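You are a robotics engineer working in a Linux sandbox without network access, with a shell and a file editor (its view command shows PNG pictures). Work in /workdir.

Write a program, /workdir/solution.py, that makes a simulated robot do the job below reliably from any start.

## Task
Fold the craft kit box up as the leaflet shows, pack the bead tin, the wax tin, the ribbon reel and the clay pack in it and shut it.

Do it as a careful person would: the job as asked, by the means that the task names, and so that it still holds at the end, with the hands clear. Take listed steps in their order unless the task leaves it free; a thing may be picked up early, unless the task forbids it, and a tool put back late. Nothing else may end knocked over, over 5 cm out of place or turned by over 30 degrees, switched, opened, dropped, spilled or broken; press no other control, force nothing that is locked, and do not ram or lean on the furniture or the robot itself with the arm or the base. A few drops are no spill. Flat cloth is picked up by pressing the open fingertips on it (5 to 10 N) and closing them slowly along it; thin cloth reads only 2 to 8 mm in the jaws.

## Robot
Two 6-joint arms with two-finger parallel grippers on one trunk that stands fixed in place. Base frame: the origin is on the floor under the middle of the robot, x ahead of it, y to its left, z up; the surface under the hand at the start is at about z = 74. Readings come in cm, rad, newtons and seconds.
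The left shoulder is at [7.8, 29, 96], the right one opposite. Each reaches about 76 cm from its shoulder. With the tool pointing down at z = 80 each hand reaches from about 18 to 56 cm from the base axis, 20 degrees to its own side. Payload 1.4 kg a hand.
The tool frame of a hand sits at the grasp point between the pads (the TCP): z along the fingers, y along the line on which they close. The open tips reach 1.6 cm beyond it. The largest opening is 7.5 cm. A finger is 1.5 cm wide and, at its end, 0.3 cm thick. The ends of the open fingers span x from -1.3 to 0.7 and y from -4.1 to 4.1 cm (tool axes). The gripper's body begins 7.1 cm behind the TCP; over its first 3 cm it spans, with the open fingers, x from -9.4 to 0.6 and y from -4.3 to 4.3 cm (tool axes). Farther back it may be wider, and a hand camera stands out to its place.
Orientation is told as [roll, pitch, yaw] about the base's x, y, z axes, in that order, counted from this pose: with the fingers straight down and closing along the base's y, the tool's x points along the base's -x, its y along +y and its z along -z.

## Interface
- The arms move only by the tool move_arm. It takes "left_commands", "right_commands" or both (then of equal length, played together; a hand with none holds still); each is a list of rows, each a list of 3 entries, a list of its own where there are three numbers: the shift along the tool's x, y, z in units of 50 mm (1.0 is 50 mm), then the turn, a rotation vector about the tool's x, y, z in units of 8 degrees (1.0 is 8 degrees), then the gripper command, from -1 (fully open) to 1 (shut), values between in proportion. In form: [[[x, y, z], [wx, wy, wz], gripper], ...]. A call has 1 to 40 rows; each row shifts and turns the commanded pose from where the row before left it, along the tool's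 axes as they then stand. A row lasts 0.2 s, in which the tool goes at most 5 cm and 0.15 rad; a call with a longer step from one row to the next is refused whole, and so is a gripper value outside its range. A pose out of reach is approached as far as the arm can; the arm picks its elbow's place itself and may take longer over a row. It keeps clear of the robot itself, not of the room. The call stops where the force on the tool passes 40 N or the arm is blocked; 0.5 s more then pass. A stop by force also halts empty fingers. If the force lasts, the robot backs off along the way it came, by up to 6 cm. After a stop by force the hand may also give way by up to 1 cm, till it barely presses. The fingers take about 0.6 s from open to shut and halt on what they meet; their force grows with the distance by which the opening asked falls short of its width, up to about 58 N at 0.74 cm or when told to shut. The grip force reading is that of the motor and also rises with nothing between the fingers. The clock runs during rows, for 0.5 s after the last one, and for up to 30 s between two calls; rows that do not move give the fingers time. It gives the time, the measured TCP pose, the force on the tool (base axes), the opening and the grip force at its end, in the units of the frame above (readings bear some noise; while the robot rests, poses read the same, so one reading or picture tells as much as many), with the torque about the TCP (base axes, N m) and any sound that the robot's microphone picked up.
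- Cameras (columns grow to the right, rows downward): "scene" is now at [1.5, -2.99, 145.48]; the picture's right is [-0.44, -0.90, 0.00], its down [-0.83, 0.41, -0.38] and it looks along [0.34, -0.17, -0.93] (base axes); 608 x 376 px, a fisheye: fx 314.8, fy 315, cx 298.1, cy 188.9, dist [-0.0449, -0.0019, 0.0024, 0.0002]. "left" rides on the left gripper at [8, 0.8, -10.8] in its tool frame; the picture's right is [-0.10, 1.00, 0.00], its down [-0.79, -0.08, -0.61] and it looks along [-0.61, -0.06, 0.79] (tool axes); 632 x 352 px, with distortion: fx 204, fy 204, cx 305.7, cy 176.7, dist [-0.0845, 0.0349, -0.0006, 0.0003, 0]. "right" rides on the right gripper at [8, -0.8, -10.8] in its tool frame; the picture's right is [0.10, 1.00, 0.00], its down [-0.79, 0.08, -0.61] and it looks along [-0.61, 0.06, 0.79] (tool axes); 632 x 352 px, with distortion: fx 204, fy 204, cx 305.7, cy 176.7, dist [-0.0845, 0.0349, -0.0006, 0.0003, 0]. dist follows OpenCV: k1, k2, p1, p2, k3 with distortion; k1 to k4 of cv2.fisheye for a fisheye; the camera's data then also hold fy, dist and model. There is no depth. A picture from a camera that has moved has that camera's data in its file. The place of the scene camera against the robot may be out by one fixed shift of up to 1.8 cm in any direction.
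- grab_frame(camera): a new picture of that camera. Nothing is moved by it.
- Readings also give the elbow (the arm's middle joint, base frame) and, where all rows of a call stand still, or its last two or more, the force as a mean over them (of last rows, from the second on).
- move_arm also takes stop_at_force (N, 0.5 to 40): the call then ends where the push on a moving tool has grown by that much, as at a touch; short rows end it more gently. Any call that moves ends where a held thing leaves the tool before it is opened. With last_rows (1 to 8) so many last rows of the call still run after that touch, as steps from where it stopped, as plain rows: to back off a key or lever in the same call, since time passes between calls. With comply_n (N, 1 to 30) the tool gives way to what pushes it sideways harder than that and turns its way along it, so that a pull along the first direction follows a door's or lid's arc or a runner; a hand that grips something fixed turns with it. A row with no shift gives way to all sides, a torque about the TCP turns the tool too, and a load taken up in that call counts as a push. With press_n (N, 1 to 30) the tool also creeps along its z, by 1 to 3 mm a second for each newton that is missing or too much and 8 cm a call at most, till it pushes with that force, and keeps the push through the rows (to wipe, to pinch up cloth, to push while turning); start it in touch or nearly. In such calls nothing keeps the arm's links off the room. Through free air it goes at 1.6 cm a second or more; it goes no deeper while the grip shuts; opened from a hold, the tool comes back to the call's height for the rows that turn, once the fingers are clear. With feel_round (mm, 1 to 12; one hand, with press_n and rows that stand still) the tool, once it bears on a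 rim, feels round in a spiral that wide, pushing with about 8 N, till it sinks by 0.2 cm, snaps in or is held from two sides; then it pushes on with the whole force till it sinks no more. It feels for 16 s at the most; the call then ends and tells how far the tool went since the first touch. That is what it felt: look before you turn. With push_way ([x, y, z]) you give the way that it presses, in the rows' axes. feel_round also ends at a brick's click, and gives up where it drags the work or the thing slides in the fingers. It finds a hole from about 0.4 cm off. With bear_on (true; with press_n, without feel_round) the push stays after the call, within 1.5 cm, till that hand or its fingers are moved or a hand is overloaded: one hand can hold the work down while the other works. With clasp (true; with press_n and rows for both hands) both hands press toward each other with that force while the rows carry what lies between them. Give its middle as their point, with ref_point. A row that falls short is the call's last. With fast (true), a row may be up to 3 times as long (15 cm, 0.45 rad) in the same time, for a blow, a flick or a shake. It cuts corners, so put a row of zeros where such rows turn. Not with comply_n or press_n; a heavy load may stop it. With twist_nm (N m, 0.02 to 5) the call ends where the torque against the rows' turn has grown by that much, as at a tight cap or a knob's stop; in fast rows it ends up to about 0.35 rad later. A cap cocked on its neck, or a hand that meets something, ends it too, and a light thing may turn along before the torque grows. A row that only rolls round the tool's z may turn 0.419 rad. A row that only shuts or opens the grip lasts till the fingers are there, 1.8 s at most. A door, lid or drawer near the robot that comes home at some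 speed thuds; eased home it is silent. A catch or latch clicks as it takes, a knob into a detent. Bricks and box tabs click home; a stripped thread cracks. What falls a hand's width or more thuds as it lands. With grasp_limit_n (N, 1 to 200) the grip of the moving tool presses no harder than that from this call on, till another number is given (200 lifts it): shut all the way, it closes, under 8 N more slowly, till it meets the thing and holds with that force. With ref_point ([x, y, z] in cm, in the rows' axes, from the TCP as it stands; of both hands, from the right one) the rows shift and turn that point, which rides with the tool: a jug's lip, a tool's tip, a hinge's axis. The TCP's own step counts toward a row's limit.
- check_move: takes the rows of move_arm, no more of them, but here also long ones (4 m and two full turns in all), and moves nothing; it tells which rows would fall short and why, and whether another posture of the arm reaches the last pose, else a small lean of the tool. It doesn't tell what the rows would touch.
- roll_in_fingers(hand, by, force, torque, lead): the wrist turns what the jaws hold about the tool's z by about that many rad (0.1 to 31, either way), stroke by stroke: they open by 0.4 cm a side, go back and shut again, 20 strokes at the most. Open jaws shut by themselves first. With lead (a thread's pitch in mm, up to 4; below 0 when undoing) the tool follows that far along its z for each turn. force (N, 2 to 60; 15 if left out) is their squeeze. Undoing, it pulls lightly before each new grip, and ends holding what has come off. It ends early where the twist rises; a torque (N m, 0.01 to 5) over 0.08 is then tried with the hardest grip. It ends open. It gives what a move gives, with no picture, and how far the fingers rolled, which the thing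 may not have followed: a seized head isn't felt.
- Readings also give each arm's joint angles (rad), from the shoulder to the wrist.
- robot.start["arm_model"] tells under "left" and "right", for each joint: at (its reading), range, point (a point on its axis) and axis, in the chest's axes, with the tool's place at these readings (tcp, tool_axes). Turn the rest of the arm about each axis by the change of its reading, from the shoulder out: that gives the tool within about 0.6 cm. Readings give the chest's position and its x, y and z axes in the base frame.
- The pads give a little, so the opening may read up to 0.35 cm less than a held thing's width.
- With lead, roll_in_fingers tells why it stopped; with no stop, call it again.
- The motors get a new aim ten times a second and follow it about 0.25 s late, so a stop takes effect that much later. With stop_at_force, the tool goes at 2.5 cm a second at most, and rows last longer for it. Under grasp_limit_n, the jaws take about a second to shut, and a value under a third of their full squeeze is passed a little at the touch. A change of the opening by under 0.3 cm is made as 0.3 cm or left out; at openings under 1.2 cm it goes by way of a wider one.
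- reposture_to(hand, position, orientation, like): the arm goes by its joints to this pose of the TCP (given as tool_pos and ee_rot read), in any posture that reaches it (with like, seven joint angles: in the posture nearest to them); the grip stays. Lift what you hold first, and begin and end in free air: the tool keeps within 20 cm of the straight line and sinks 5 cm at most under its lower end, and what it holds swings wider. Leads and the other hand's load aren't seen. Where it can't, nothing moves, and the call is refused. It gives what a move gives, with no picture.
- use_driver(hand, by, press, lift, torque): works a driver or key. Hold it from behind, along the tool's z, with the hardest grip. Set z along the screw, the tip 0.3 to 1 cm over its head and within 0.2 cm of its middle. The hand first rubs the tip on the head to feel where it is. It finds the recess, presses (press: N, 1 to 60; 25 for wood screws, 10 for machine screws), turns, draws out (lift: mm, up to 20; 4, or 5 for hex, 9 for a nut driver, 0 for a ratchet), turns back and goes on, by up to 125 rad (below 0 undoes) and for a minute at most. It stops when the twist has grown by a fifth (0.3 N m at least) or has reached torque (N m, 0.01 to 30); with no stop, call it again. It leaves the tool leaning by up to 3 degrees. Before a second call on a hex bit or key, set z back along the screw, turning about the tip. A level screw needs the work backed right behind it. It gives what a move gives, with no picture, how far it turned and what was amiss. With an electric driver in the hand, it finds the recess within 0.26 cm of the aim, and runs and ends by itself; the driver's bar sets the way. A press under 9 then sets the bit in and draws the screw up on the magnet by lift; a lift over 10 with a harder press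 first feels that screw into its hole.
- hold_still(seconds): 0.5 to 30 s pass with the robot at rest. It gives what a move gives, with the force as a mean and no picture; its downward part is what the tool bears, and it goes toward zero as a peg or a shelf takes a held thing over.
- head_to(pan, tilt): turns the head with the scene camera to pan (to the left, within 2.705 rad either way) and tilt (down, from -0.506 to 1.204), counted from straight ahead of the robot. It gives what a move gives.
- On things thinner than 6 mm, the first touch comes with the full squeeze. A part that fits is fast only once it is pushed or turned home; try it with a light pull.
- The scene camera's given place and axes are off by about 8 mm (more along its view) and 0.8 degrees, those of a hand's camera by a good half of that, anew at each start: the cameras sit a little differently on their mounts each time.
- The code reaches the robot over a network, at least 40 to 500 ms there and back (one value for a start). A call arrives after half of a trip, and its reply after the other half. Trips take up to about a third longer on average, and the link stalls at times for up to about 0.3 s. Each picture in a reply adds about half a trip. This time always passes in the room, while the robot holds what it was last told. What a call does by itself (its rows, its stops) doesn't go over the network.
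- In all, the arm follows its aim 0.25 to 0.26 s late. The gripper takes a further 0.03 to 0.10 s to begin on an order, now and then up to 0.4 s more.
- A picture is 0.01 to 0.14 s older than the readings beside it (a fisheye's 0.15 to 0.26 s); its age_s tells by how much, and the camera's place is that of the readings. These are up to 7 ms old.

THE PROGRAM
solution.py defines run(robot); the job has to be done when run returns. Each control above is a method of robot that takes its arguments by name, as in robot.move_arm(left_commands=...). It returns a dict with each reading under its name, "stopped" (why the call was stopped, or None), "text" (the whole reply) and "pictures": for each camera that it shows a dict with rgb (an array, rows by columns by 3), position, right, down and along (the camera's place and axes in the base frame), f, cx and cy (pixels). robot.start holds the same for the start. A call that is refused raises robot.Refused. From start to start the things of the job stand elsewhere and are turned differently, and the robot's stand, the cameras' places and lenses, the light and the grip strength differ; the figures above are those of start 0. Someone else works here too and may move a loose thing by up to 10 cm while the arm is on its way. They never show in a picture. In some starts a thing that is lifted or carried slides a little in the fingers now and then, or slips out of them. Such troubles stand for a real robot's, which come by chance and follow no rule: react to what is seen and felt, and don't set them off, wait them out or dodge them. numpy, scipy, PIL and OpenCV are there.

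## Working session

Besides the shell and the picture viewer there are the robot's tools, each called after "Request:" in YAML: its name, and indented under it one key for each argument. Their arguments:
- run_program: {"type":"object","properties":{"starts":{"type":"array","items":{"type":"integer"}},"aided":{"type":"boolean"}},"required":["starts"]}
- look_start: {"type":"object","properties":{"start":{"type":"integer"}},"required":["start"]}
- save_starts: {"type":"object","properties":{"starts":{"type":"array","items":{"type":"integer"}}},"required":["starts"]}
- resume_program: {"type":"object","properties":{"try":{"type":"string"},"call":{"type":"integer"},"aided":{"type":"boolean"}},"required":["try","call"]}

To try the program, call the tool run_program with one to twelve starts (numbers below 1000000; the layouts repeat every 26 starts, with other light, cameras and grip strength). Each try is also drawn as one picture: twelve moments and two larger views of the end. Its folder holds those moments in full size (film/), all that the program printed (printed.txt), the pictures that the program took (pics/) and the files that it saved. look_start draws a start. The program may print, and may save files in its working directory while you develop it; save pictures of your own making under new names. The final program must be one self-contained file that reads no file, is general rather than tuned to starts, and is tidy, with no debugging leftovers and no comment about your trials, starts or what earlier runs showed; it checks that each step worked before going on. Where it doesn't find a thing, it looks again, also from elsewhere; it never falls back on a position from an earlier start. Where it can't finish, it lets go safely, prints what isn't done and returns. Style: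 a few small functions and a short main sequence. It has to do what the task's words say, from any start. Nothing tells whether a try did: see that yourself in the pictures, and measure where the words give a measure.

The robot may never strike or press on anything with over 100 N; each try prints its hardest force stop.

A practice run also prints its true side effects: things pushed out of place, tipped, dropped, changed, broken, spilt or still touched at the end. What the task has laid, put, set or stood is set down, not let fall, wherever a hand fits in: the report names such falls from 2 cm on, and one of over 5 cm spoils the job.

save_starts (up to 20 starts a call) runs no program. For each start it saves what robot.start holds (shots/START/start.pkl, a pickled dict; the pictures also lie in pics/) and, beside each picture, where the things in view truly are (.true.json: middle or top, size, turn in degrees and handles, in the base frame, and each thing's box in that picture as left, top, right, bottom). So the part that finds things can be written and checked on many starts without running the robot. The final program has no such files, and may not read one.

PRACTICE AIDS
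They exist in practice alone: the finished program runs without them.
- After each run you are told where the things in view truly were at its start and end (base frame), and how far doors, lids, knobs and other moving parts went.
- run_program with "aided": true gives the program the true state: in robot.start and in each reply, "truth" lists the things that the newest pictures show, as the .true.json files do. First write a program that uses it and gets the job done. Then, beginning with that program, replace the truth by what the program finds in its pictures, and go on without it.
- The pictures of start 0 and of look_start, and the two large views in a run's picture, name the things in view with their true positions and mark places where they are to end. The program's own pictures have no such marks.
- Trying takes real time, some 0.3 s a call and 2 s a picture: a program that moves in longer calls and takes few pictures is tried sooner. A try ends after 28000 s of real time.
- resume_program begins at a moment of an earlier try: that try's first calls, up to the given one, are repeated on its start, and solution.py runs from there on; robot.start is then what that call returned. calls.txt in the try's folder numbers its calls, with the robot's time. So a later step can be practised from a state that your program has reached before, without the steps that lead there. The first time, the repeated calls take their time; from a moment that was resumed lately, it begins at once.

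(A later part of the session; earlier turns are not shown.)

Request:
run_program:
  starts: [0,1,2,3,5,7,8,12]
  aided: true

```text
start 0: the program ran to its end; ended at 1284 s after 530 calls; force stops 0; side effects: none; picture: runs/058_start0/film.png
truly, at the start (base frame, cm): craft kit box middle [37.7, 16.8, 74.1], turned -98.0 degrees; bead tin middle [58.1, -12.1, 75.3], turned 171.0 degrees; craft kit box inside top [37.9, 16.8, 74.3], turned -98.0 degrees; wax tin middle [48.6, -10.6, 75.3], turned 171.0 degrees; ribbon reel middle [56.5, -21.6, 75.3], turned 171.0 degrees; clay pack middle [47.0, -20.1, 75.3], turned 171.0 degrees; craft kit box front wall middle [27.7, 18.3, 74.1], turned to -0.0 degrees (shut 90.0, open 0.0); craft kit box wall top middle [25.0, 18.6, 74.1], turned to -0.0 degrees (shut 90.0, open 0.0); craft kit box right front ear middle [26.0, 7.3, 74.1], turned to -0.0 degrees (shut 90.0, open 0.0); craft kit box inner wall middle [22.3, 19.0, 74.1], turned to -0.0 degrees (shut 90.0, open 0.0); craft kit box right side middle [36.2, 5.9, 74.1], turned to 0.0 degrees (shut 90.0, open 0.0); supplies tray middle [52.6, -16.1, 74.5], turned 171.0 degrees; craft kit box left front ear middle [29.1, 29.2, 74.1], turned to -0.0 degrees (shut 90.0, open 0.0); craft kit box left side middle [39.3, 27.8, 74.1], turned to 0.0 degrees (shut 90.0, open 0.0); craft kit box back wall middle [47.7, 15.4, 74.1], turned to -0.0 degrees (shut 90.0, open 0.0); craft kit box right back ear middle [46.1, 4.5, 74.1], turned to 0.0 degrees (shut 90.0, open 0.0)
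truly, at the end (base frame, cm): craft kit box middle [43.4, 10.1, 74.1], turned 157.0 degrees; bead tin middle [46.4, 10.9, 75.2], turned -152.0 degrees; craft kit box inside top [43.3, 10.0, 74.3], turned 157.0 degrees; wax tin middle [38.2, 7.5, 75.2], turned 163.0 degrees; ribbon reel middle [40.2, 13.6, 75.2], turned -136.0 degrees; clay pack middle [44.4, 5.3, 75.2], turned -111.0 degrees; craft kit box right side middle [35.4, 13.5, 76.6], turned to 89.8 degrees (shut 90.0, open 0.0); craft kit box right lid wing middle [35.8, 12.9, 77.0], turned to 94.8 degrees (shut 90.0, open 0.0); craft kit box wall top middle [46.3, 16.9, 79.0], turned to 80.7 degrees (shut 90.0, open 0.0); craft kit box lid flap middle [45.9, 16.2, 76.8], turned to 86.5 degrees (shut 90.0, open 0.0); craft kit box inner wall middle [46.1, 16.6, 76.7], turned to 98.4 degrees (shut 90.0, open 0.0); craft kit box front wall middle [46.4, 17.2, 76.6], turned to 89.5 degrees (shut 90.0, open 0.0); craft kit box lid middle [43.1, 9.5, 78.9], turned to 93.2 degrees (shut 90.0, open 0.0); craft kit box right back ear middle [35.0, 5.7, 76.6], turned to 89.4 degrees (shut 90.0, open 0.0); craft kit box back wall middle [40.4, 3.0, 76.6], turned to 87.4 degrees (shut 90.0, open 0.0); supplies tray middle [52.6, -16.1, 74.5], turned 171.0 degrees
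truly, parts that move: craft kit box front wall turns from 90 (shut) to 0 (open) degrees: -0 at the start, -0 to 91 on the way, 89.5 at the end; craft kit box wall top turns from 90 (shut) to 0 (open) degrees: -0 at the start, -0.1 to 94.1 on the way, 80.7 at the end; craft kit box right front ear turns from 90 (shut) to 0 (open) degrees: -0 at the start, -18.2 to 158.3 on the way, 89.9 at the end; craft kit box inner wall turns from 90 (shut) to 0 (open) degrees: -0 at the start, -0 to 105.7 on the way, 98.4 at the end; craft kit box right side turns from 90 (shut) to 0 (open) degrees: 0 at the start, 0 to 143.5 on the way, 89.8 at the end; craft kit box left front ear turns from 90 (shut) to 0 (open) degrees: -0 at the start, -20.4 to 153 on the way, 89.6 at the end; craft kit box left side turns from 90 (shut) to 0 (open) degrees: 0 at the start, 0 to 144.4 on the way, 88.7 at the end; craft kit box back wall turns from 90 (shut) to 0 (open) degrees: -0 at the start, -0.9 to 90.5 on the way, 87.4 at the end

start 1: the program ran to its end; ended at 911 s after 427 calls; force stops 1, the hardest at 40 N; side effects: kit box front is still touched; kit box roll is still touched; kit box inner is still touched; picture: runs/058_start1/film.png
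truly, at the start (base frame, cm): craft kit box middle [33.3, 11.1, 74.1], turned -47.0 degrees; bead tin middle [58.0, -7.2, 75.3], turned 36.0 degrees; craft kit box inside top [33.4, 11.2, 74.3], turned -47.0 degrees; wax tin middle [65.7, -1.6, 75.3], turned 36.0 degrees; ribbon reel middle [52.3, 0.5, 75.3], turned 36.0 degrees; clay pack middle [60.0, 6.2, 75.3], turned 36.0 degrees; craft kit box left side middle [25.7, 19.2, 74.1], turned to 0.0 degrees (shut 90.0, open 0.0); craft kit box front wall middle [25.9, 4.2, 74.1], turned to -0.0 degrees (shut 90.0, open 0.0); craft kit box back wall middle [40.6, 18.0, 74.1], turned to -0.0 degrees (shut 90.0, open 0.0); craft kit box wall top middle [23.9, 2.4, 74.1], turned to -0.0 degrees (shut 90.0, open 0.0); craft kit box left front ear middle [18.2, 12.2, 74.1], turned to -0.0 degrees (shut 90.0, open 0.0); craft kit box left back ear middle [33.1, 26.0, 74.1], turned to 0.0 degrees (shut 90.0, open 0.0); craft kit box right side middle [40.8, 3.0, 74.1], turned to 0.0 degrees (shut 90.0, open 0.0); craft kit box inner wall middle [21.9, 0.5, 74.1], turned to -0.0 degrees (shut 90.0, open 0.0); craft kit box right front ear middle [33.3, -4.0, 74.1], turned to -0.0 degrees (shut 90.0, open 0.0); craft kit box right back ear middle [48.1, 9.8, 74.1], turned to 0.0 degrees (shut 90.0, open 0.0)
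truly, at the end (base frame, cm): craft kit box middle [33.9, 6.0, 76.8], turned 6.0 degrees; bead tin middle [57.9, -6.8, 75.3], turned 37.0 degrees; craft kit box inside top [33.9, 6.2, 76.9], turned 6.0 degrees; wax tin middle [65.7, -0.9, 75.3], turned 37.0 degrees; ribbon reel middle [52.2, 0.9, 75.3], turned 37.0 degrees; clay pack middle [59.9, 6.7, 75.3], turned 36.0 degrees; craft kit box inner wall middle [34.5, -0.8, 83.6], turned to 93.9 degrees (shut 90.0, open 0.0); craft kit box wall top middle [34.8, -3.2, 83.5], turned to 22.4 degrees (shut 90.0, open 0.0); craft kit box front wall middle [34.7, -2.3, 80.9], turned to 54.4 degrees (shut 90.0, open 0.0); craft kit box right back ear middle [39.2, 14.5, 77.6], turned to 86.0 degrees (shut 90.0, open 0.0); craft kit box left front ear middle [28.6, -1.3, 81.1], turned to 85.8 degrees (shut 90.0, open 0.0); craft kit box right front ear middle [40.4, -0.1, 81.2], turned to 84.8 degrees (shut 90.0, open 0.0); craft kit box right side middle [42.6, 7.5, 79.3], turned to 85.9 degrees (shut 90.0, open 0.0); craft kit box left side middle [25.0, 5.7, 79.0], turned to 85.8 degrees (shut 90.0, open 0.0); craft kit box back wall middle [33.0, 15.8, 74.7], turned to 8.6 degrees (shut 90.0, open 0.0); craft kit box right lid wing middle [41.9, 26.6, 74.6], turned to 0.9 degrees (shut 90.0, open 0.0)
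truly, parts that move: craft kit box left side turns from 90 (shut) to 0 (open) degrees: 0 at the start, 0 to 149.6 on the way, 85.8 at the end; craft kit box front wall turns from 90 (shut) to 0 (open) degrees: -0 at the start, -0 to 91.4 on the way, 54.4 at the end; craft kit box back wall turns from 90 (shut) to 0 (open) degrees: -0 at the start, -1 to 16.5 on the way, 8.6 at the end; craft kit box wall top turns from 90 (shut) to 0 (open) degrees: -0 at the start, -0 to 96.8 on the way, 22.4 at the end; craft kit box left front ear turns from 90 (shut) to 0 (open) degrees: -0 at the start, -31.8 to 165.2 on the way, 85.8 at the end; craft kit box left back ear turns from 90 (shut) to 0 (open) degrees: 0 at the start, -31.9 to 168.4 on the way, 88.5 at the end; craft kit box right side turns from 90 (shut) to 0 (open) degrees: 0 at the start, 0 to 143.9 on the way, 85.9 at the end; craft kit box inner wall turns from 90 (shut) to 0 (open) degrees: -0 at the start, -0 to 95.3 on the way, 93.9 at the end

start 2: the program ran to its end; ended at 1412 s after 545 calls; force stops 0; side effects: none; picture: runs/058_start2/film.png
truly, at the start (base frame, cm): craft kit box middle [34.9, 14.2, 74.1], turned -109.0 degrees; bead tin middle [44.4, -21.1, 75.3], turned -105.0 degrees; craft kit box inside top [35.1, 14.1, 74.3], turned -109.0 degrees; wax tin middle [41.9, -30.4, 75.3], turned -105.0 degrees; ribbon reel middle [53.7, -23.6, 75.3], turned -105.0 degrees; clay pack middle [51.2, -32.9, 75.3], turned -105.0 degrees; craft kit box right side middle [31.3, 3.7, 74.1], turned to 0.0 degrees (shut 90.0, open 0.0); craft kit box right front ear middle [21.6, 7.1, 74.1], turned to -0.0 degrees (shut 90.0, open 0.0); craft kit box front wall middle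 [25.4, 17.5, 74.1], turned to -0.0 degrees (shut 90.0, open 0.0); craft kit box right back ear middle [40.7, 0.4, 74.1], turned to 0.0 degrees (shut 90.0, open 0.0); craft kit box back wall middle [44.4, 10.8, 74.1], turned to -0.0 degrees (shut 90.0, open 0.0); craft kit box wall top middle [22.8, 18.4, 74.1], turned to -0.0 degrees (shut 90.0, open 0.0); craft kit box inner wall middle [20.3, 19.3, 74.1], turned to 0.0 degrees (shut 90.0, open 0.0); craft kit box left side middle [38.6, 24.6, 74.1], turned to 0.0 degrees (shut 90.0, open 0.0); craft kit box left front ear middle [28.9, 28.0, 74.1], turned to -0.0 degrees (shut 90.0, open 0.0); craft kit box left back ear middle [48.0, 21.3, 74.1], turned to 0.0 degrees (shut 90.0, open 0.0)
truly, at the end (base frame, cm): craft kit box back wall middle [39.6, 8.8, 76.6], turned to 87.5 degrees (shut 90.0, open 0.0); craft kit box left back ear middle [34.0, 6.5, 76.6], turned to 89.6 degrees (shut 90.0, open 0.0); supplies tray middle [47.9, -27.0, 74.5], turned -105.0 degrees; craft kit box wall top middle [44.2, -5.6, 79.0], turned to 80.8 degrees (shut 90.0, open 0.0); craft kit box left side middle [33.7, -1.3, 76.6], turned to 89.7 degrees (shut 90.0, open 0.0); craft kit box front wall middle [44.3, -5.9, 76.6], turned to 89.5 degrees (shut 90.0, open 0.0); craft kit box inner wall middle [44.1, -5.2, 76.7], turned to 98.2 degrees (shut 90.0, open 0.0); craft kit box left lid wing middle [34.1, -0.7, 76.9], turned to 93.8 degrees (shut 90.0, open 0.0); craft kit box lid middle [41.7, 2.1, 78.7], turned to 94.3 degrees (shut 90.0, open 0.0); craft kit box lid flap middle [43.9, -4.8, 76.5], turned to 85.5 degrees (shut 90.0, open 0.0); box folding leaflet middle [51.3, 51.6, 87.3], turned -87.0 degrees; craft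 kit box right side middle [50.2, 4.0, 76.6], turned to 89.7 degrees (shut 90.0, open 0.0)
truly, parts that move: craft kit box right side turns from 90 (shut) to 0 (open) degrees: 0 at the start, 0 to 147.5 on the way, 89.7 at the end; craft kit box right front ear turns from 90 (shut) to 0 (open) degrees: -0 at the start, -25.5 to 165.6 on the way, 89.9 at the end; craft kit box front wall turns from 90 (shut) to 0 (open) degrees: -0 at the start, -0 to 91 on the way, 89.5 at the end; craft kit box right back ear turns from 90 (shut) to 0 (open) degrees: 0 at the start, -25.5 to 171.9 on the way, 89.6 at the end; craft kit box back wall turns from 90 (shut) to 0 (open) degrees: -0 at the start, -1 to 90.5 on the way, 87.5 at the end; craft kit box wall top turns from 90 (shut) to 0 (open) degrees: -0 at the start, -0 to 94.2 on the way, 80.8 at the end; craft kit box inner wall turns from 90 (shut) to 0 (open) degrees: 0 at the start, 0 to 105.1 on the way, 98.2 at the end; craft kit box left side turns from 90 (shut) to 0 (open) degrees: 0 at the start, 0 to 141.8 on the way, 89.7 at the end

start 3: the program ran to its end; ended at 1155 s after 498 calls; force stops 0; side effects: none; picture: runs/058_start3/film.png
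truly, at the start (base frame, cm): craft kit box middle [29.7, 14.2, 74.1], turned -42.0 degrees; bead tin middle [65.9, -14.6, 75.3], turned 92.0 degrees; craft kit box inside top [29.8, 14.3, 74.3], turned -42.0 degrees; wax tin middle [65.6, -5.1, 75.3], turned 92.0 degrees; ribbon reel middle [56.3, -15.0, 75.3], turned 92.0 degrees; clay pack middle [56.0, -5.4, 75.3], turned 92.0 degrees; craft kit box back wall middle [36.4, 21.8, 74.1], turned to -0.0 degrees (shut 90.0, open 0.0); craft kit box right back ear middle [44.6, 14.4, 74.1], turned to 0.0 degrees (shut 90.0, open 0.0); craft kit box right side middle [38.0, 6.9, 74.1], turned to 0.0 degrees (shut 90.0, open 0.0); craft kit box lid middle [42.7, 28.9, 74.1], turned to -0.0 degrees (shut 90.0, open 0.0); craft kit box left back ear middle [28.1, 29.0, 74.1], turned to 0.0 degrees (shut 90.0, open 0.0); craft kit box left side middle [21.4, 21.6, 74.1], turned to 0.0 degrees (shut 90.0, open 0.0); craft kit box right lid wing middle [50.4, 22.5, 74.1], turned to 0.0 degrees (shut 90.0, open 0.0); craft kit box front wall middle [23.0, 6.7, 74.1], turned to -0.0 degrees (shut 90.0, open 0.0); craft kit box right front ear middle [31.1, -0.8, 74.1], turned to -0.0 degrees (shut 90.0, open 0.0); craft kit box left lid wing middle [35.4, 35.8, 74.1], turned to 0.0 degrees (shut 90.0, open 0.0)
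truly, at the end (base frame, cm): craft kit box wall top middle [40.9, -11.5, 79.0], turned to 80.6 degrees (shut 90.0, open 0.0); craft kit box lid flap middle [40.7, -10.7, 78.1], turned to 90.6 degrees (shut 90.0, open 0.0); craft kit box front wall middle [40.9, -11.9, 76.6], turned to 89.5 degrees (shut 90.0, open 0.0); craft kit box inner wall middle [40.8, -11.2, 76.7], turned to 98.4 degrees (shut 90.0, open 0.0); craft kit box left lid wing middle [31.6, -5.2, 77.7], turned to 90.0 degrees (shut 90.0, open 0.0); craft kit box left side middle [31.1, -5.6, 76.6], turned to 88.7 degrees (shut 90.0, open 0.0); craft kit box lid middle [39.6, -3.6, 79.5], turned to 88.0 degrees (shut 90.0, open 0.0); craft kit box left back ear middle [32.7, 2.1, 76.6], turned to 89.6 degrees (shut 90.0, open 0.0); craft kit box back wall middle [38.6, 3.4, 76.6], turned to 87.5 degrees (shut 90.0, open 0.0); box folding leaflet middle [17.7, 59.6, 87.3], turned -42.0 degrees; craft kit box right side middle [48.4, -3.0, 76.6], turned to 88.7 degrees (shut 90.0, open 0.0)
truly, parts that move: craft kit box back wall turns from 90 (shut) to 0 (open) degrees: -0 at the start, -0.6 to 90.7 on the way, 87.5 at the end; craft kit box right back ear turns from 90 (shut) to 0 (open) degrees: 0 at the start, -29.4 to 157.2 on the way, 89.4 at the end; craft kit box right side turns from 90 (shut) to 0 (open) degrees: 0 at the start, 0 to 147.9 on the way, 88.7 at the end; craft kit box lid turns from 90 (shut) to 0 (open) degrees: -0 at the start, -1.7 to 88 on the way, 88 at the end; craft kit box left back ear turns from 90 (shut) to 0 (open) degrees: 0 at the start, -16.4 to 170.9 on the way, 89.6 at the end; craft kit box left side turns from 90 (shut) to 0 (open) degrees: 0 at the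 start, 0 to 144 on the way, 88.7 at the end; craft kit box right lid wing turns from 90 (shut) to 0 (open) degrees: 0 at the start, 0 to 159.8 on the way, 96.9 at the end; craft kit box front wall turns from 90 (shut) to 0 (open) degrees: -0 at the start, -0 to 91.2 on the way, 89.5 at the end

start 5: the program ran to its end; ended at 1162 s after 491 calls; force stops 0; side effects: none; picture: runs/058_start5/film.png
truly, at the start (base frame, cm): craft kit box middle [39.9, 15.9, 74.1], turned -81.0 degrees; bead tin middle [50.1, -24.4, 75.3], turned 68.0 degrees; craft kit box inside top [40.1, 15.9, 74.3], turned -81.0 degrees; wax tin middle [53.8, -15.6, 75.3], turned 68.0 degrees; ribbon reel middle [41.2, -20.8, 75.3], turned 68.0 degrees; clay pack middle [44.9, -11.9, 75.3], turned 68.0 degrees; supplies tray middle [47.5, -18.2, 74.5], turned 68.0 degrees; craft kit box front wall middle [30.0, 14.3, 74.1], turned to -0.0 degrees (shut 90.0, open 0.0); craft kit box wall top middle [27.3, 13.9, 74.1], turned to -0.0 degrees (shut 90.0, open 0.0); craft kit box inner wall middle [24.6, 13.4, 74.1], turned to 0.0 degrees (shut 90.0, open 0.0); craft kit box right front ear middle [31.6, 3.4, 74.1], turned to -0.0 degrees (shut 90.0, open 0.0); craft kit box left front ear middle [28.1, 25.2, 74.1], turned to -0.0 degrees (shut 90.0, open 0.0); craft kit box right side middle [41.7, 5.0, 74.1], turned to 0.0 degrees (shut 90.0, open 0.0); craft kit box left side middle [38.2, 26.8, 74.1], turned to 0.0 degrees (shut 90.0, open 0.0); craft kit box back wall middle [49.9, 17.5, 74.1], turned to -0.0 degrees (shut 90.0, open 0.0); craft kit box right back ear middle [51.6, 6.6, 74.1], turned to 0.0 degrees (shut 90.0, open 0.0)
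truly, at the end (base frame, cm): craft kit box left back ear middle [36.1, 12.1, 76.6], turned to 89.4 degrees (shut 90.0, open 0.0); craft kit box back wall middle [41.6, 14.5, 76.6], turned to 87.4 degrees (shut 90.0, open 0.0); supplies tray middle [47.5, -18.2, 74.5], turned 68.0 degrees; craft kit box lid middle [44.0, 7.9, 78.8], turned to 93.8 degrees (shut 90.0, open 0.0); craft kit box left lid wing middle [36.4, 4.9, 77.0], turned to 92.4 degrees (shut 90.0, open 0.0); craft kit box left side middle [36.1, 4.3, 76.6], turned to 89.6 degrees (shut 90.0, open 0.0); craft kit box right side middle [52.4, 10.2, 76.6], turned to 89.6 degrees (shut 90.0, open 0.0); craft kit box wall top middle [46.7, 0.3, 79.0], turned to 77.6 degrees (shut 90.0, open 0.0); craft kit box front wall middle [46.8, 0.0, 76.6], turned to 89.6 degrees (shut 90.0, open 0.0); craft kit box inner wall middle [46.6, 0.7, 76.7], turned to 101.4 degrees (shut 90.0, open 0.0); craft kit box lid flap middle [46.4, 1.1, 76.7], turned to 85.9 degrees (shut 90.0, open 0.0)
truly, parts that move: craft kit box front wall turns from 90 (shut) to 0 (open) degrees: -0 at the start, -0 to 91.3 on the way, 89.6 at the end; craft kit box wall top turns from 90 (shut) to 0 (open) degrees: -0 at the start, -0 to 91.9 on the way, 77.6 at the end; craft kit box inner wall turns from 90 (shut) to 0 (open) degrees: 0 at the start, 0 to 107.1 on the way, 101.4 at the end; craft kit box right front ear turns from 90 (shut) to 0 (open) degrees: -0 at the start, -19.4 to 162.9 on the way, 89.8 at the end; craft kit box left front ear turns from 90 (shut) to 0 (open) degrees: -0 at the start, -16.4 to 163.8 on the way, 89.9 at the end; craft kit box right side turns from 90 (shut) to 0 (open) degrees: 0 at the start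, 0 to 144 on the way, 89.6 at the end; craft kit box left side turns from 90 (shut) to 0 (open) degrees: 0 at the start, 0 to 142.8 on the way, 89.6 at the end; craft kit box back wall turns from 90 (shut) to 0 (open) degrees: -0 at the start, -1 to 90.5 on the way, 87.4 at the end

start 7: the program ran to its end; ended at 834 s after 344 calls; force stops 0; side effects: none; picture: runs/058_start7/film.png
truly, at the start (base frame, cm): craft kit box middle [35.3, 19.2, 74.1], turned -98.0 degrees; bead tin middle [50.0, -12.3, 75.3], turned -149.0 degrees; craft kit box inside top [35.4, 19.1, 74.3], turned -98.0 degrees; wax tin middle [41.7, -17.2, 75.3], turned -149.0 degrees; ribbon reel middle [54.9, -20.5, 75.3], turned -149.0 degrees; clay pack middle [46.6, -25.4, 75.3], turned -149.0 degrees; craft kit box right side middle [33.7, 8.2, 74.1], turned to 0.0 degrees (shut 90.0, open 0.0); craft kit box right front ear middle [23.6, 9.6, 74.1], turned to -0.0 degrees (shut 90.0, open 0.0); craft kit box right back ear middle [43.7, 6.8, 74.1], turned to 0.0 degrees (shut 90.0, open 0.0); supplies tray middle [48.3, -18.9, 74.5], turned -149.0 degrees; craft kit box front wall middle [25.3, 20.6, 74.1], turned to -0.0 degrees (shut 90.0, open 0.0); craft kit box back wall middle [45.3, 17.7, 74.1], turned to -0.0 degrees (shut 90.0, open 0.0); craft kit box wall top middle [22.6, 20.9, 74.1], turned to -0.0 degrees (shut 90.0, open 0.0); craft kit box inner wall middle [19.9, 21.3, 74.1], turned to 0.0 degrees (shut 90.0, open 0.0); craft kit box right lid wing middle [53.6, 6.4, 74.1], turned to 0.0 degrees (shut 90.0, open 0.0); craft kit box left side middle [36.8, 30.1, 74.1], turned to 0.0 degrees (shut 90.0, open 0.0)
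truly, at the end (base frame, cm): craft kit box middle [38.9, -20.2, 76.3], turned -127.0 degrees; bead tin middle [50.0, -12.3, 75.3], turned -149.0 degrees; craft kit box inside top [39.0, -20.3, 76.5], turned -127.0 degrees; ribbon reel middle [54.9, -20.5, 75.3], turned -149.0 degrees; craft kit box right side middle [33.4, -27.4, 78.6], turned to 81.4 degrees (shut 90.0, open 0.0); craft kit box right front ear middle [28.9, -20.5, 79.0], turned to 81.3 degrees (shut 90.0, open 0.0); craft kit box inner wall middle [30.8, -14.2, 82.2], turned to 43.6 degrees (shut 90.0, open 0.0); craft kit box right back ear middle [40.9, -29.6, 79.1], turned to 89.7 degrees (shut 90.0, open 0.0); craft kit box wall top middle [29.8, -13.5, 79.9], turned to 35.7 degrees (shut 90.0, open 0.0); craft kit box front wall middle [31.3, -14.5, 77.9], turned to 43.8 degrees (shut 90.0, open 0.0); craft kit box left front ear middle [36.2, -10.7, 79.0], turned to 82.7 degrees (shut 90.0, open 0.0); craft kit box back wall middle [46.9, -26.2, 76.4], turned to -1.1 degrees (shut 90.0, open 0.0); craft kit box left back ear middle [48.3, -19.5, 79.1], turned to 91.3 degrees (shut 90.0, open 0.0); craft kit box left side middle [44.1, -13.0, 78.8], turned to 84.2 degrees (shut 90.0, open 0.0); supplies tray middle [48.3, -18.9, 74.5], turned -149.0 degrees; craft kit box right lid wing middle [48.8, -40.1, 76.1], turned to 1.0 degrees (shut 90.0, open 0.0)
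truly, parts that move: craft kit box right side turns from 90 (shut) to 0 (open) degrees: 0 at the start, 0 to 143.6 on the way, 81.4 at the end; craft kit box right front ear turns from 90 (shut) to 0 (open) degrees: -0 at the start, -18.6 to 159 on the way, 81.3 at the end; craft kit box right back ear turns from 90 (shut) to 0 (open) degrees: 0 at the start, -18.6 to 169.6 on the way, 89.7 at the end; craft kit box front wall turns from 90 (shut) to 0 (open) degrees: -0 at the start, -0 to 91.6 on the way, 43.8 at the end; craft kit box back wall turns from 90 (shut) to 0 (open) degrees: -0 at the start, -1.1 to 9.2 on the way, -1.1 at the end; craft kit box wall top turns from 90 (shut) to 0 (open) degrees: -0 at the start, -0 to 98.1 on the way, 35.7 at the end; craft kit box inner wall turns from 90 (shut) to 0 (open) degrees: 0 at the start, 0 to 93.3 on the way, 43.6 at the end; craft kit box right lid wing turns from 90 (shut) to 0 (open) degrees: 0 at the start, 0 to 1 on the way, 1 at the end

start 8: the program ran to its end; ended at 1422 s after 575 calls; force stops 2, the hardest at 43 N; side effects: none; picture: runs/058_start8/film.png
truly, at the start (base frame, cm): craft kit box middle [45.1, 17.8, 74.1], turned -127.0 degrees; bead tin middle [60.9, -18.7, 75.3], turned 142.0 degrees; craft kit box inside top [45.2, 17.7, 74.3], turned -127.0 degrees; wax tin middle [53.3, -12.9, 75.3], turned 142.0 degrees; ribbon reel middle [55.1, -26.3, 75.3], turned 142.0 degrees; clay pack middle [47.5, -20.5, 75.3], turned 142.0 degrees; craft kit box right front ear middle [30.3, 15.0, 74.1], turned to -0.0 degrees (shut 90.0, open 0.0); craft kit box right side middle [38.5, 8.9, 74.1], turned to 0.0 degrees (shut 90.0, open 0.0); supplies tray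 middle [54.2, -19.6, 74.5], turned 142.0 degrees; craft kit box right back ear middle [46.6, 3.0, 74.1], turned to 0.0 degrees (shut 90.0, open 0.0); craft kit box front wall middle [37.0, 23.8, 74.1], turned to -0.0 degrees (shut 90.0, open 0.0); craft kit box wall top middle [34.8, 25.4, 74.1], turned to -0.0 degrees (shut 90.0, open 0.0); craft kit box inner wall middle [32.6, 27.0, 74.1], turned to 0.0 degrees (shut 90.0, open 0.0); craft kit box back wall middle [53.2, 11.8, 74.1], turned to -0.0 degrees (shut 90.0, open 0.0); craft kit box right lid wing middle [55.1, -2.1, 74.1], turned to 0.0 degrees (shut 90.0, open 0.0); craft kit box left front ear middle [43.5, 32.8, 74.1], turned to -0.0 degrees (shut 90.0, open 0.0)
truly, at the end (base frame, cm): craft kit box middle [40.5, -4.1, 74.1], turned 20.0 degrees; bead tin middle [43.0, -0.6, 75.2], turned -140.0 degrees; craft kit box inside top [40.4, -4.0, 74.3], turned 20.0 degrees; wax tin middle [44.9, -5.7, 75.2], turned 70.0 degrees; ribbon reel middle [36.9, -2.7, 75.2], turned 102.0 degrees; clay pack middle [38.1, -7.9, 75.2], turned -72.0 degrees; craft kit box lid flap middle [38.0, 3.0, 93.5], turned to 22.9 degrees (shut 90.0, open 0.0); craft kit box left front ear middle [37.5, -13.0, 76.6], turned to 89.6 degrees (shut 90.0, open 0.0); craft kit box lid middle [37.2, 5.1, 84.8], turned to 50.7 degrees (shut 90.0, open 0.0); craft kit box wall top middle [43.0, -11.0, 79.0], turned to 87.8 degrees (shut 90.0, open 0.0); craft kit box left side middle [32.3, -7.0, 76.6], turned to 89.3 degrees (shut 90.0, open 0.0); craft kit box left lid wing middle [30.0, 0.5, 84.8], turned to 86.5 degrees (shut 90.0, open 0.0); craft kit box front wall middle [43.1, -11.3, 76.6], turned to 89.4 degrees (shut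 90.0, open 0.0); craft kit box inner wall middle [42.8, -10.7, 76.6], turned to 91.3 degrees (shut 90.0, open 0.0); craft kit box right lid wing middle [45.8, 6.2, 84.8], turned to 82.7 degrees (shut 90.0, open 0.0); craft kit box back wall middle [37.4, 4.6, 76.0], turned to 48.3 degrees (shut 90.0, open 0.0)
truly, parts that move: craft kit box right front ear turns from 90 (shut) to 0 (open) degrees: -0 at the start, -21.3 to 166.7 on the way, 89.6 at the end; craft kit box right side turns from 90 (shut) to 0 (open) degrees: 0 at the start, 0 to 146.2 on the way, 89.3 at the end; craft kit box right back ear turns from 90 (shut) to 0 (open) degrees: 0 at the start, -21.5 to 166.8 on the way, 89 at the end; craft kit box front wall turns from 90 (shut) to 0 (open) degrees: -0 at the start, -0 to 90.9 on the way, 89.4 at the end; craft kit box wall top turns from 90 (shut) to 0 (open) degrees: -0 at the start, -0 to 93.7 on the way, 87.8 at the end; craft kit box inner wall turns from 90 (shut) to 0 (open) degrees: 0 at the start, 0 to 103.4 on the way, 91.3 at the end; craft kit box back wall turns from 90 (shut) to 0 (open) degrees: -0 at the start, -0.6 to 90.5 on the way, 48.3 at the end; craft kit box right lid wing turns from 90 (shut) to 0 (open) degrees: 0 at the start, 0 to 157.9 on the way, 82.7 at the end

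start 12: the program ran to its end; ended at 1265 s after 567 calls; force stops 1, the hardest at 40 N; side effects: kit tray was pushed out of place; picture: runs/058_start12/film.png
truly, at the start (base frame, cm): craft kit box middle [42.0, 11.6, 74.1], turned -81.0 degrees; bead tin middle [27.8, -20.9, 75.3], turned -38.0 degrees; craft kit box inside top [42.2, 11.6, 74.3], turned -81.0 degrees; wax tin middle [35.4, -26.7, 75.3], turned -38.0 degrees; ribbon reel middle [33.7, -13.3, 75.3], turned -38.0 degrees; clay pack middle [41.3, -19.1, 75.3], turned -38.0 degrees; craft kit box inner wall middle [26.7, 9.3, 74.1], turned to 0.0 degrees (shut 90.0, open 0.0); craft kit box wall top middle [29.4, 9.7, 74.1], turned to -0.0 degrees (shut 90.0, open 0.0); craft kit box front wall middle [32.1, 10.1, 74.1], turned to -0.0 degrees (shut 90.0, open 0.0); craft kit box right front ear middle [33.5, -0.9, 74.1], turned to -0.0 degrees (shut 90.0, open 0.0); craft kit box left front ear middle [30.3, 21.0, 74.1], turned to -0.0 degrees (shut 90.0, open 0.0); supplies tray middle [34.5, -20.0, 74.5], turned -38.0 degrees; craft kit box right side middle [43.7, 0.6, 74.1], turned to 0.0 degrees (shut 90.0, open 0.0); craft kit box left side middle [40.4, 22.5, 74.1], turned to 0.0 degrees (shut 90.0, open 0.0); craft kit box back wall middle [52.0, 13.1, 74.1], turned to -0.0 degrees (shut 90.0, open 0.0); craft kit box right back ear middle [53.6, 2.1, 74.1], turned to 0.0 degrees (shut 90.0, open 0.0)
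truly, at the end (base frame, cm): craft kit box middle [43.5, 4.2, 74.1], turned -160.0 degrees; bead tin middle [46.1, 2.6, 75.2], turned 156.0 degrees; wax tin middle [38.8, 6.2, 75.2], turned 159.0 degrees; ribbon reel middle [45.0, 8.9, 75.2], turned 43.0 degrees; clay pack middle [41.2, -1.0, 75.2], turned -70.0 degrees; supplies tray middle [29.5, -22.7, 74.5], turned -15.0 degrees; craft kit box wall top middle [41.0, 11.1, 79.0], turned to 78.3 degrees (shut 90.0, open 0.0); craft kit box lid flap middle [41.3, 10.3, 78.2], turned to 90.2 degrees (shut 90.0, open 0.0); craft kit box front wall middle [40.9, 11.4, 76.6], turned to 89.5 degrees (shut 90.0, open 0.0); craft kit box inner wall middle [41.1, 10.8, 76.7], turned to 100.7 degrees (shut 90.0, open 0.0); craft kit box right back ear middle [40.4, -4.7, 76.6], turned to 89.3 degrees (shut 90.0, open 0.0); craft kit box lid middle [43.8, 3.5, 79.6], turned to 88.1 degrees (shut 90.0, open 0.0); craft kit box right lid wing middle [36.0, 1.1, 77.8], turned to 92.1 degrees (shut 90.0, open 0.0); craft kit box right side middle [35.3, 1.2, 76.6], turned to 88.7 degrees (shut 90.0, open 0.0); craft kit box left lid wing middle [51.3, 6.8, 77.8], turned to 91.1 degrees (shut 90.0, open 0.0); craft kit box back wall middle [46.2, -3.1, 76.6], turned to 87.0 degrees (shut 90.0, open 0.0)
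truly, parts that move: craft kit box inner wall turns from 90 (shut) to 0 (open) degrees: 0 at the start, 0 to 104 on the way, 100.7 at the end; craft kit box wall top turns from 90 (shut) to 0 (open) degrees: -0 at the start, -0 to 93.7 on the way, 78.3 at the end; craft kit box front wall turns from 90 (shut) to 0 (open) degrees: -0 at the start, -0.3 to 91 on the way, 89.5 at the end; craft kit box right front ear turns from 90 (shut) to 0 (open) degrees: -0 at the start, -20.3 to 161.8 on the way, 89.6 at the end; craft kit box left front ear turns from 90 (shut) to 0 (open) degrees: -0 at the start, -17.7 to 125 on the way, 89.7 at the end; craft kit box right side turns from 90 (shut) to 0 (open) degrees: 0 at the start, 0 to 144.3 on the way, 88.7 at the end; craft kit box left side turns from 90 (shut) to 0 (open) degrees: 0 at the start, 0 to 143.3 on the way, 88.7 at the end; craft kit box back wall turns from 90 (shut) to 0 (open) degrees: -0 at the start, -0.9 to 90.7 on the way, 87 at the end
```

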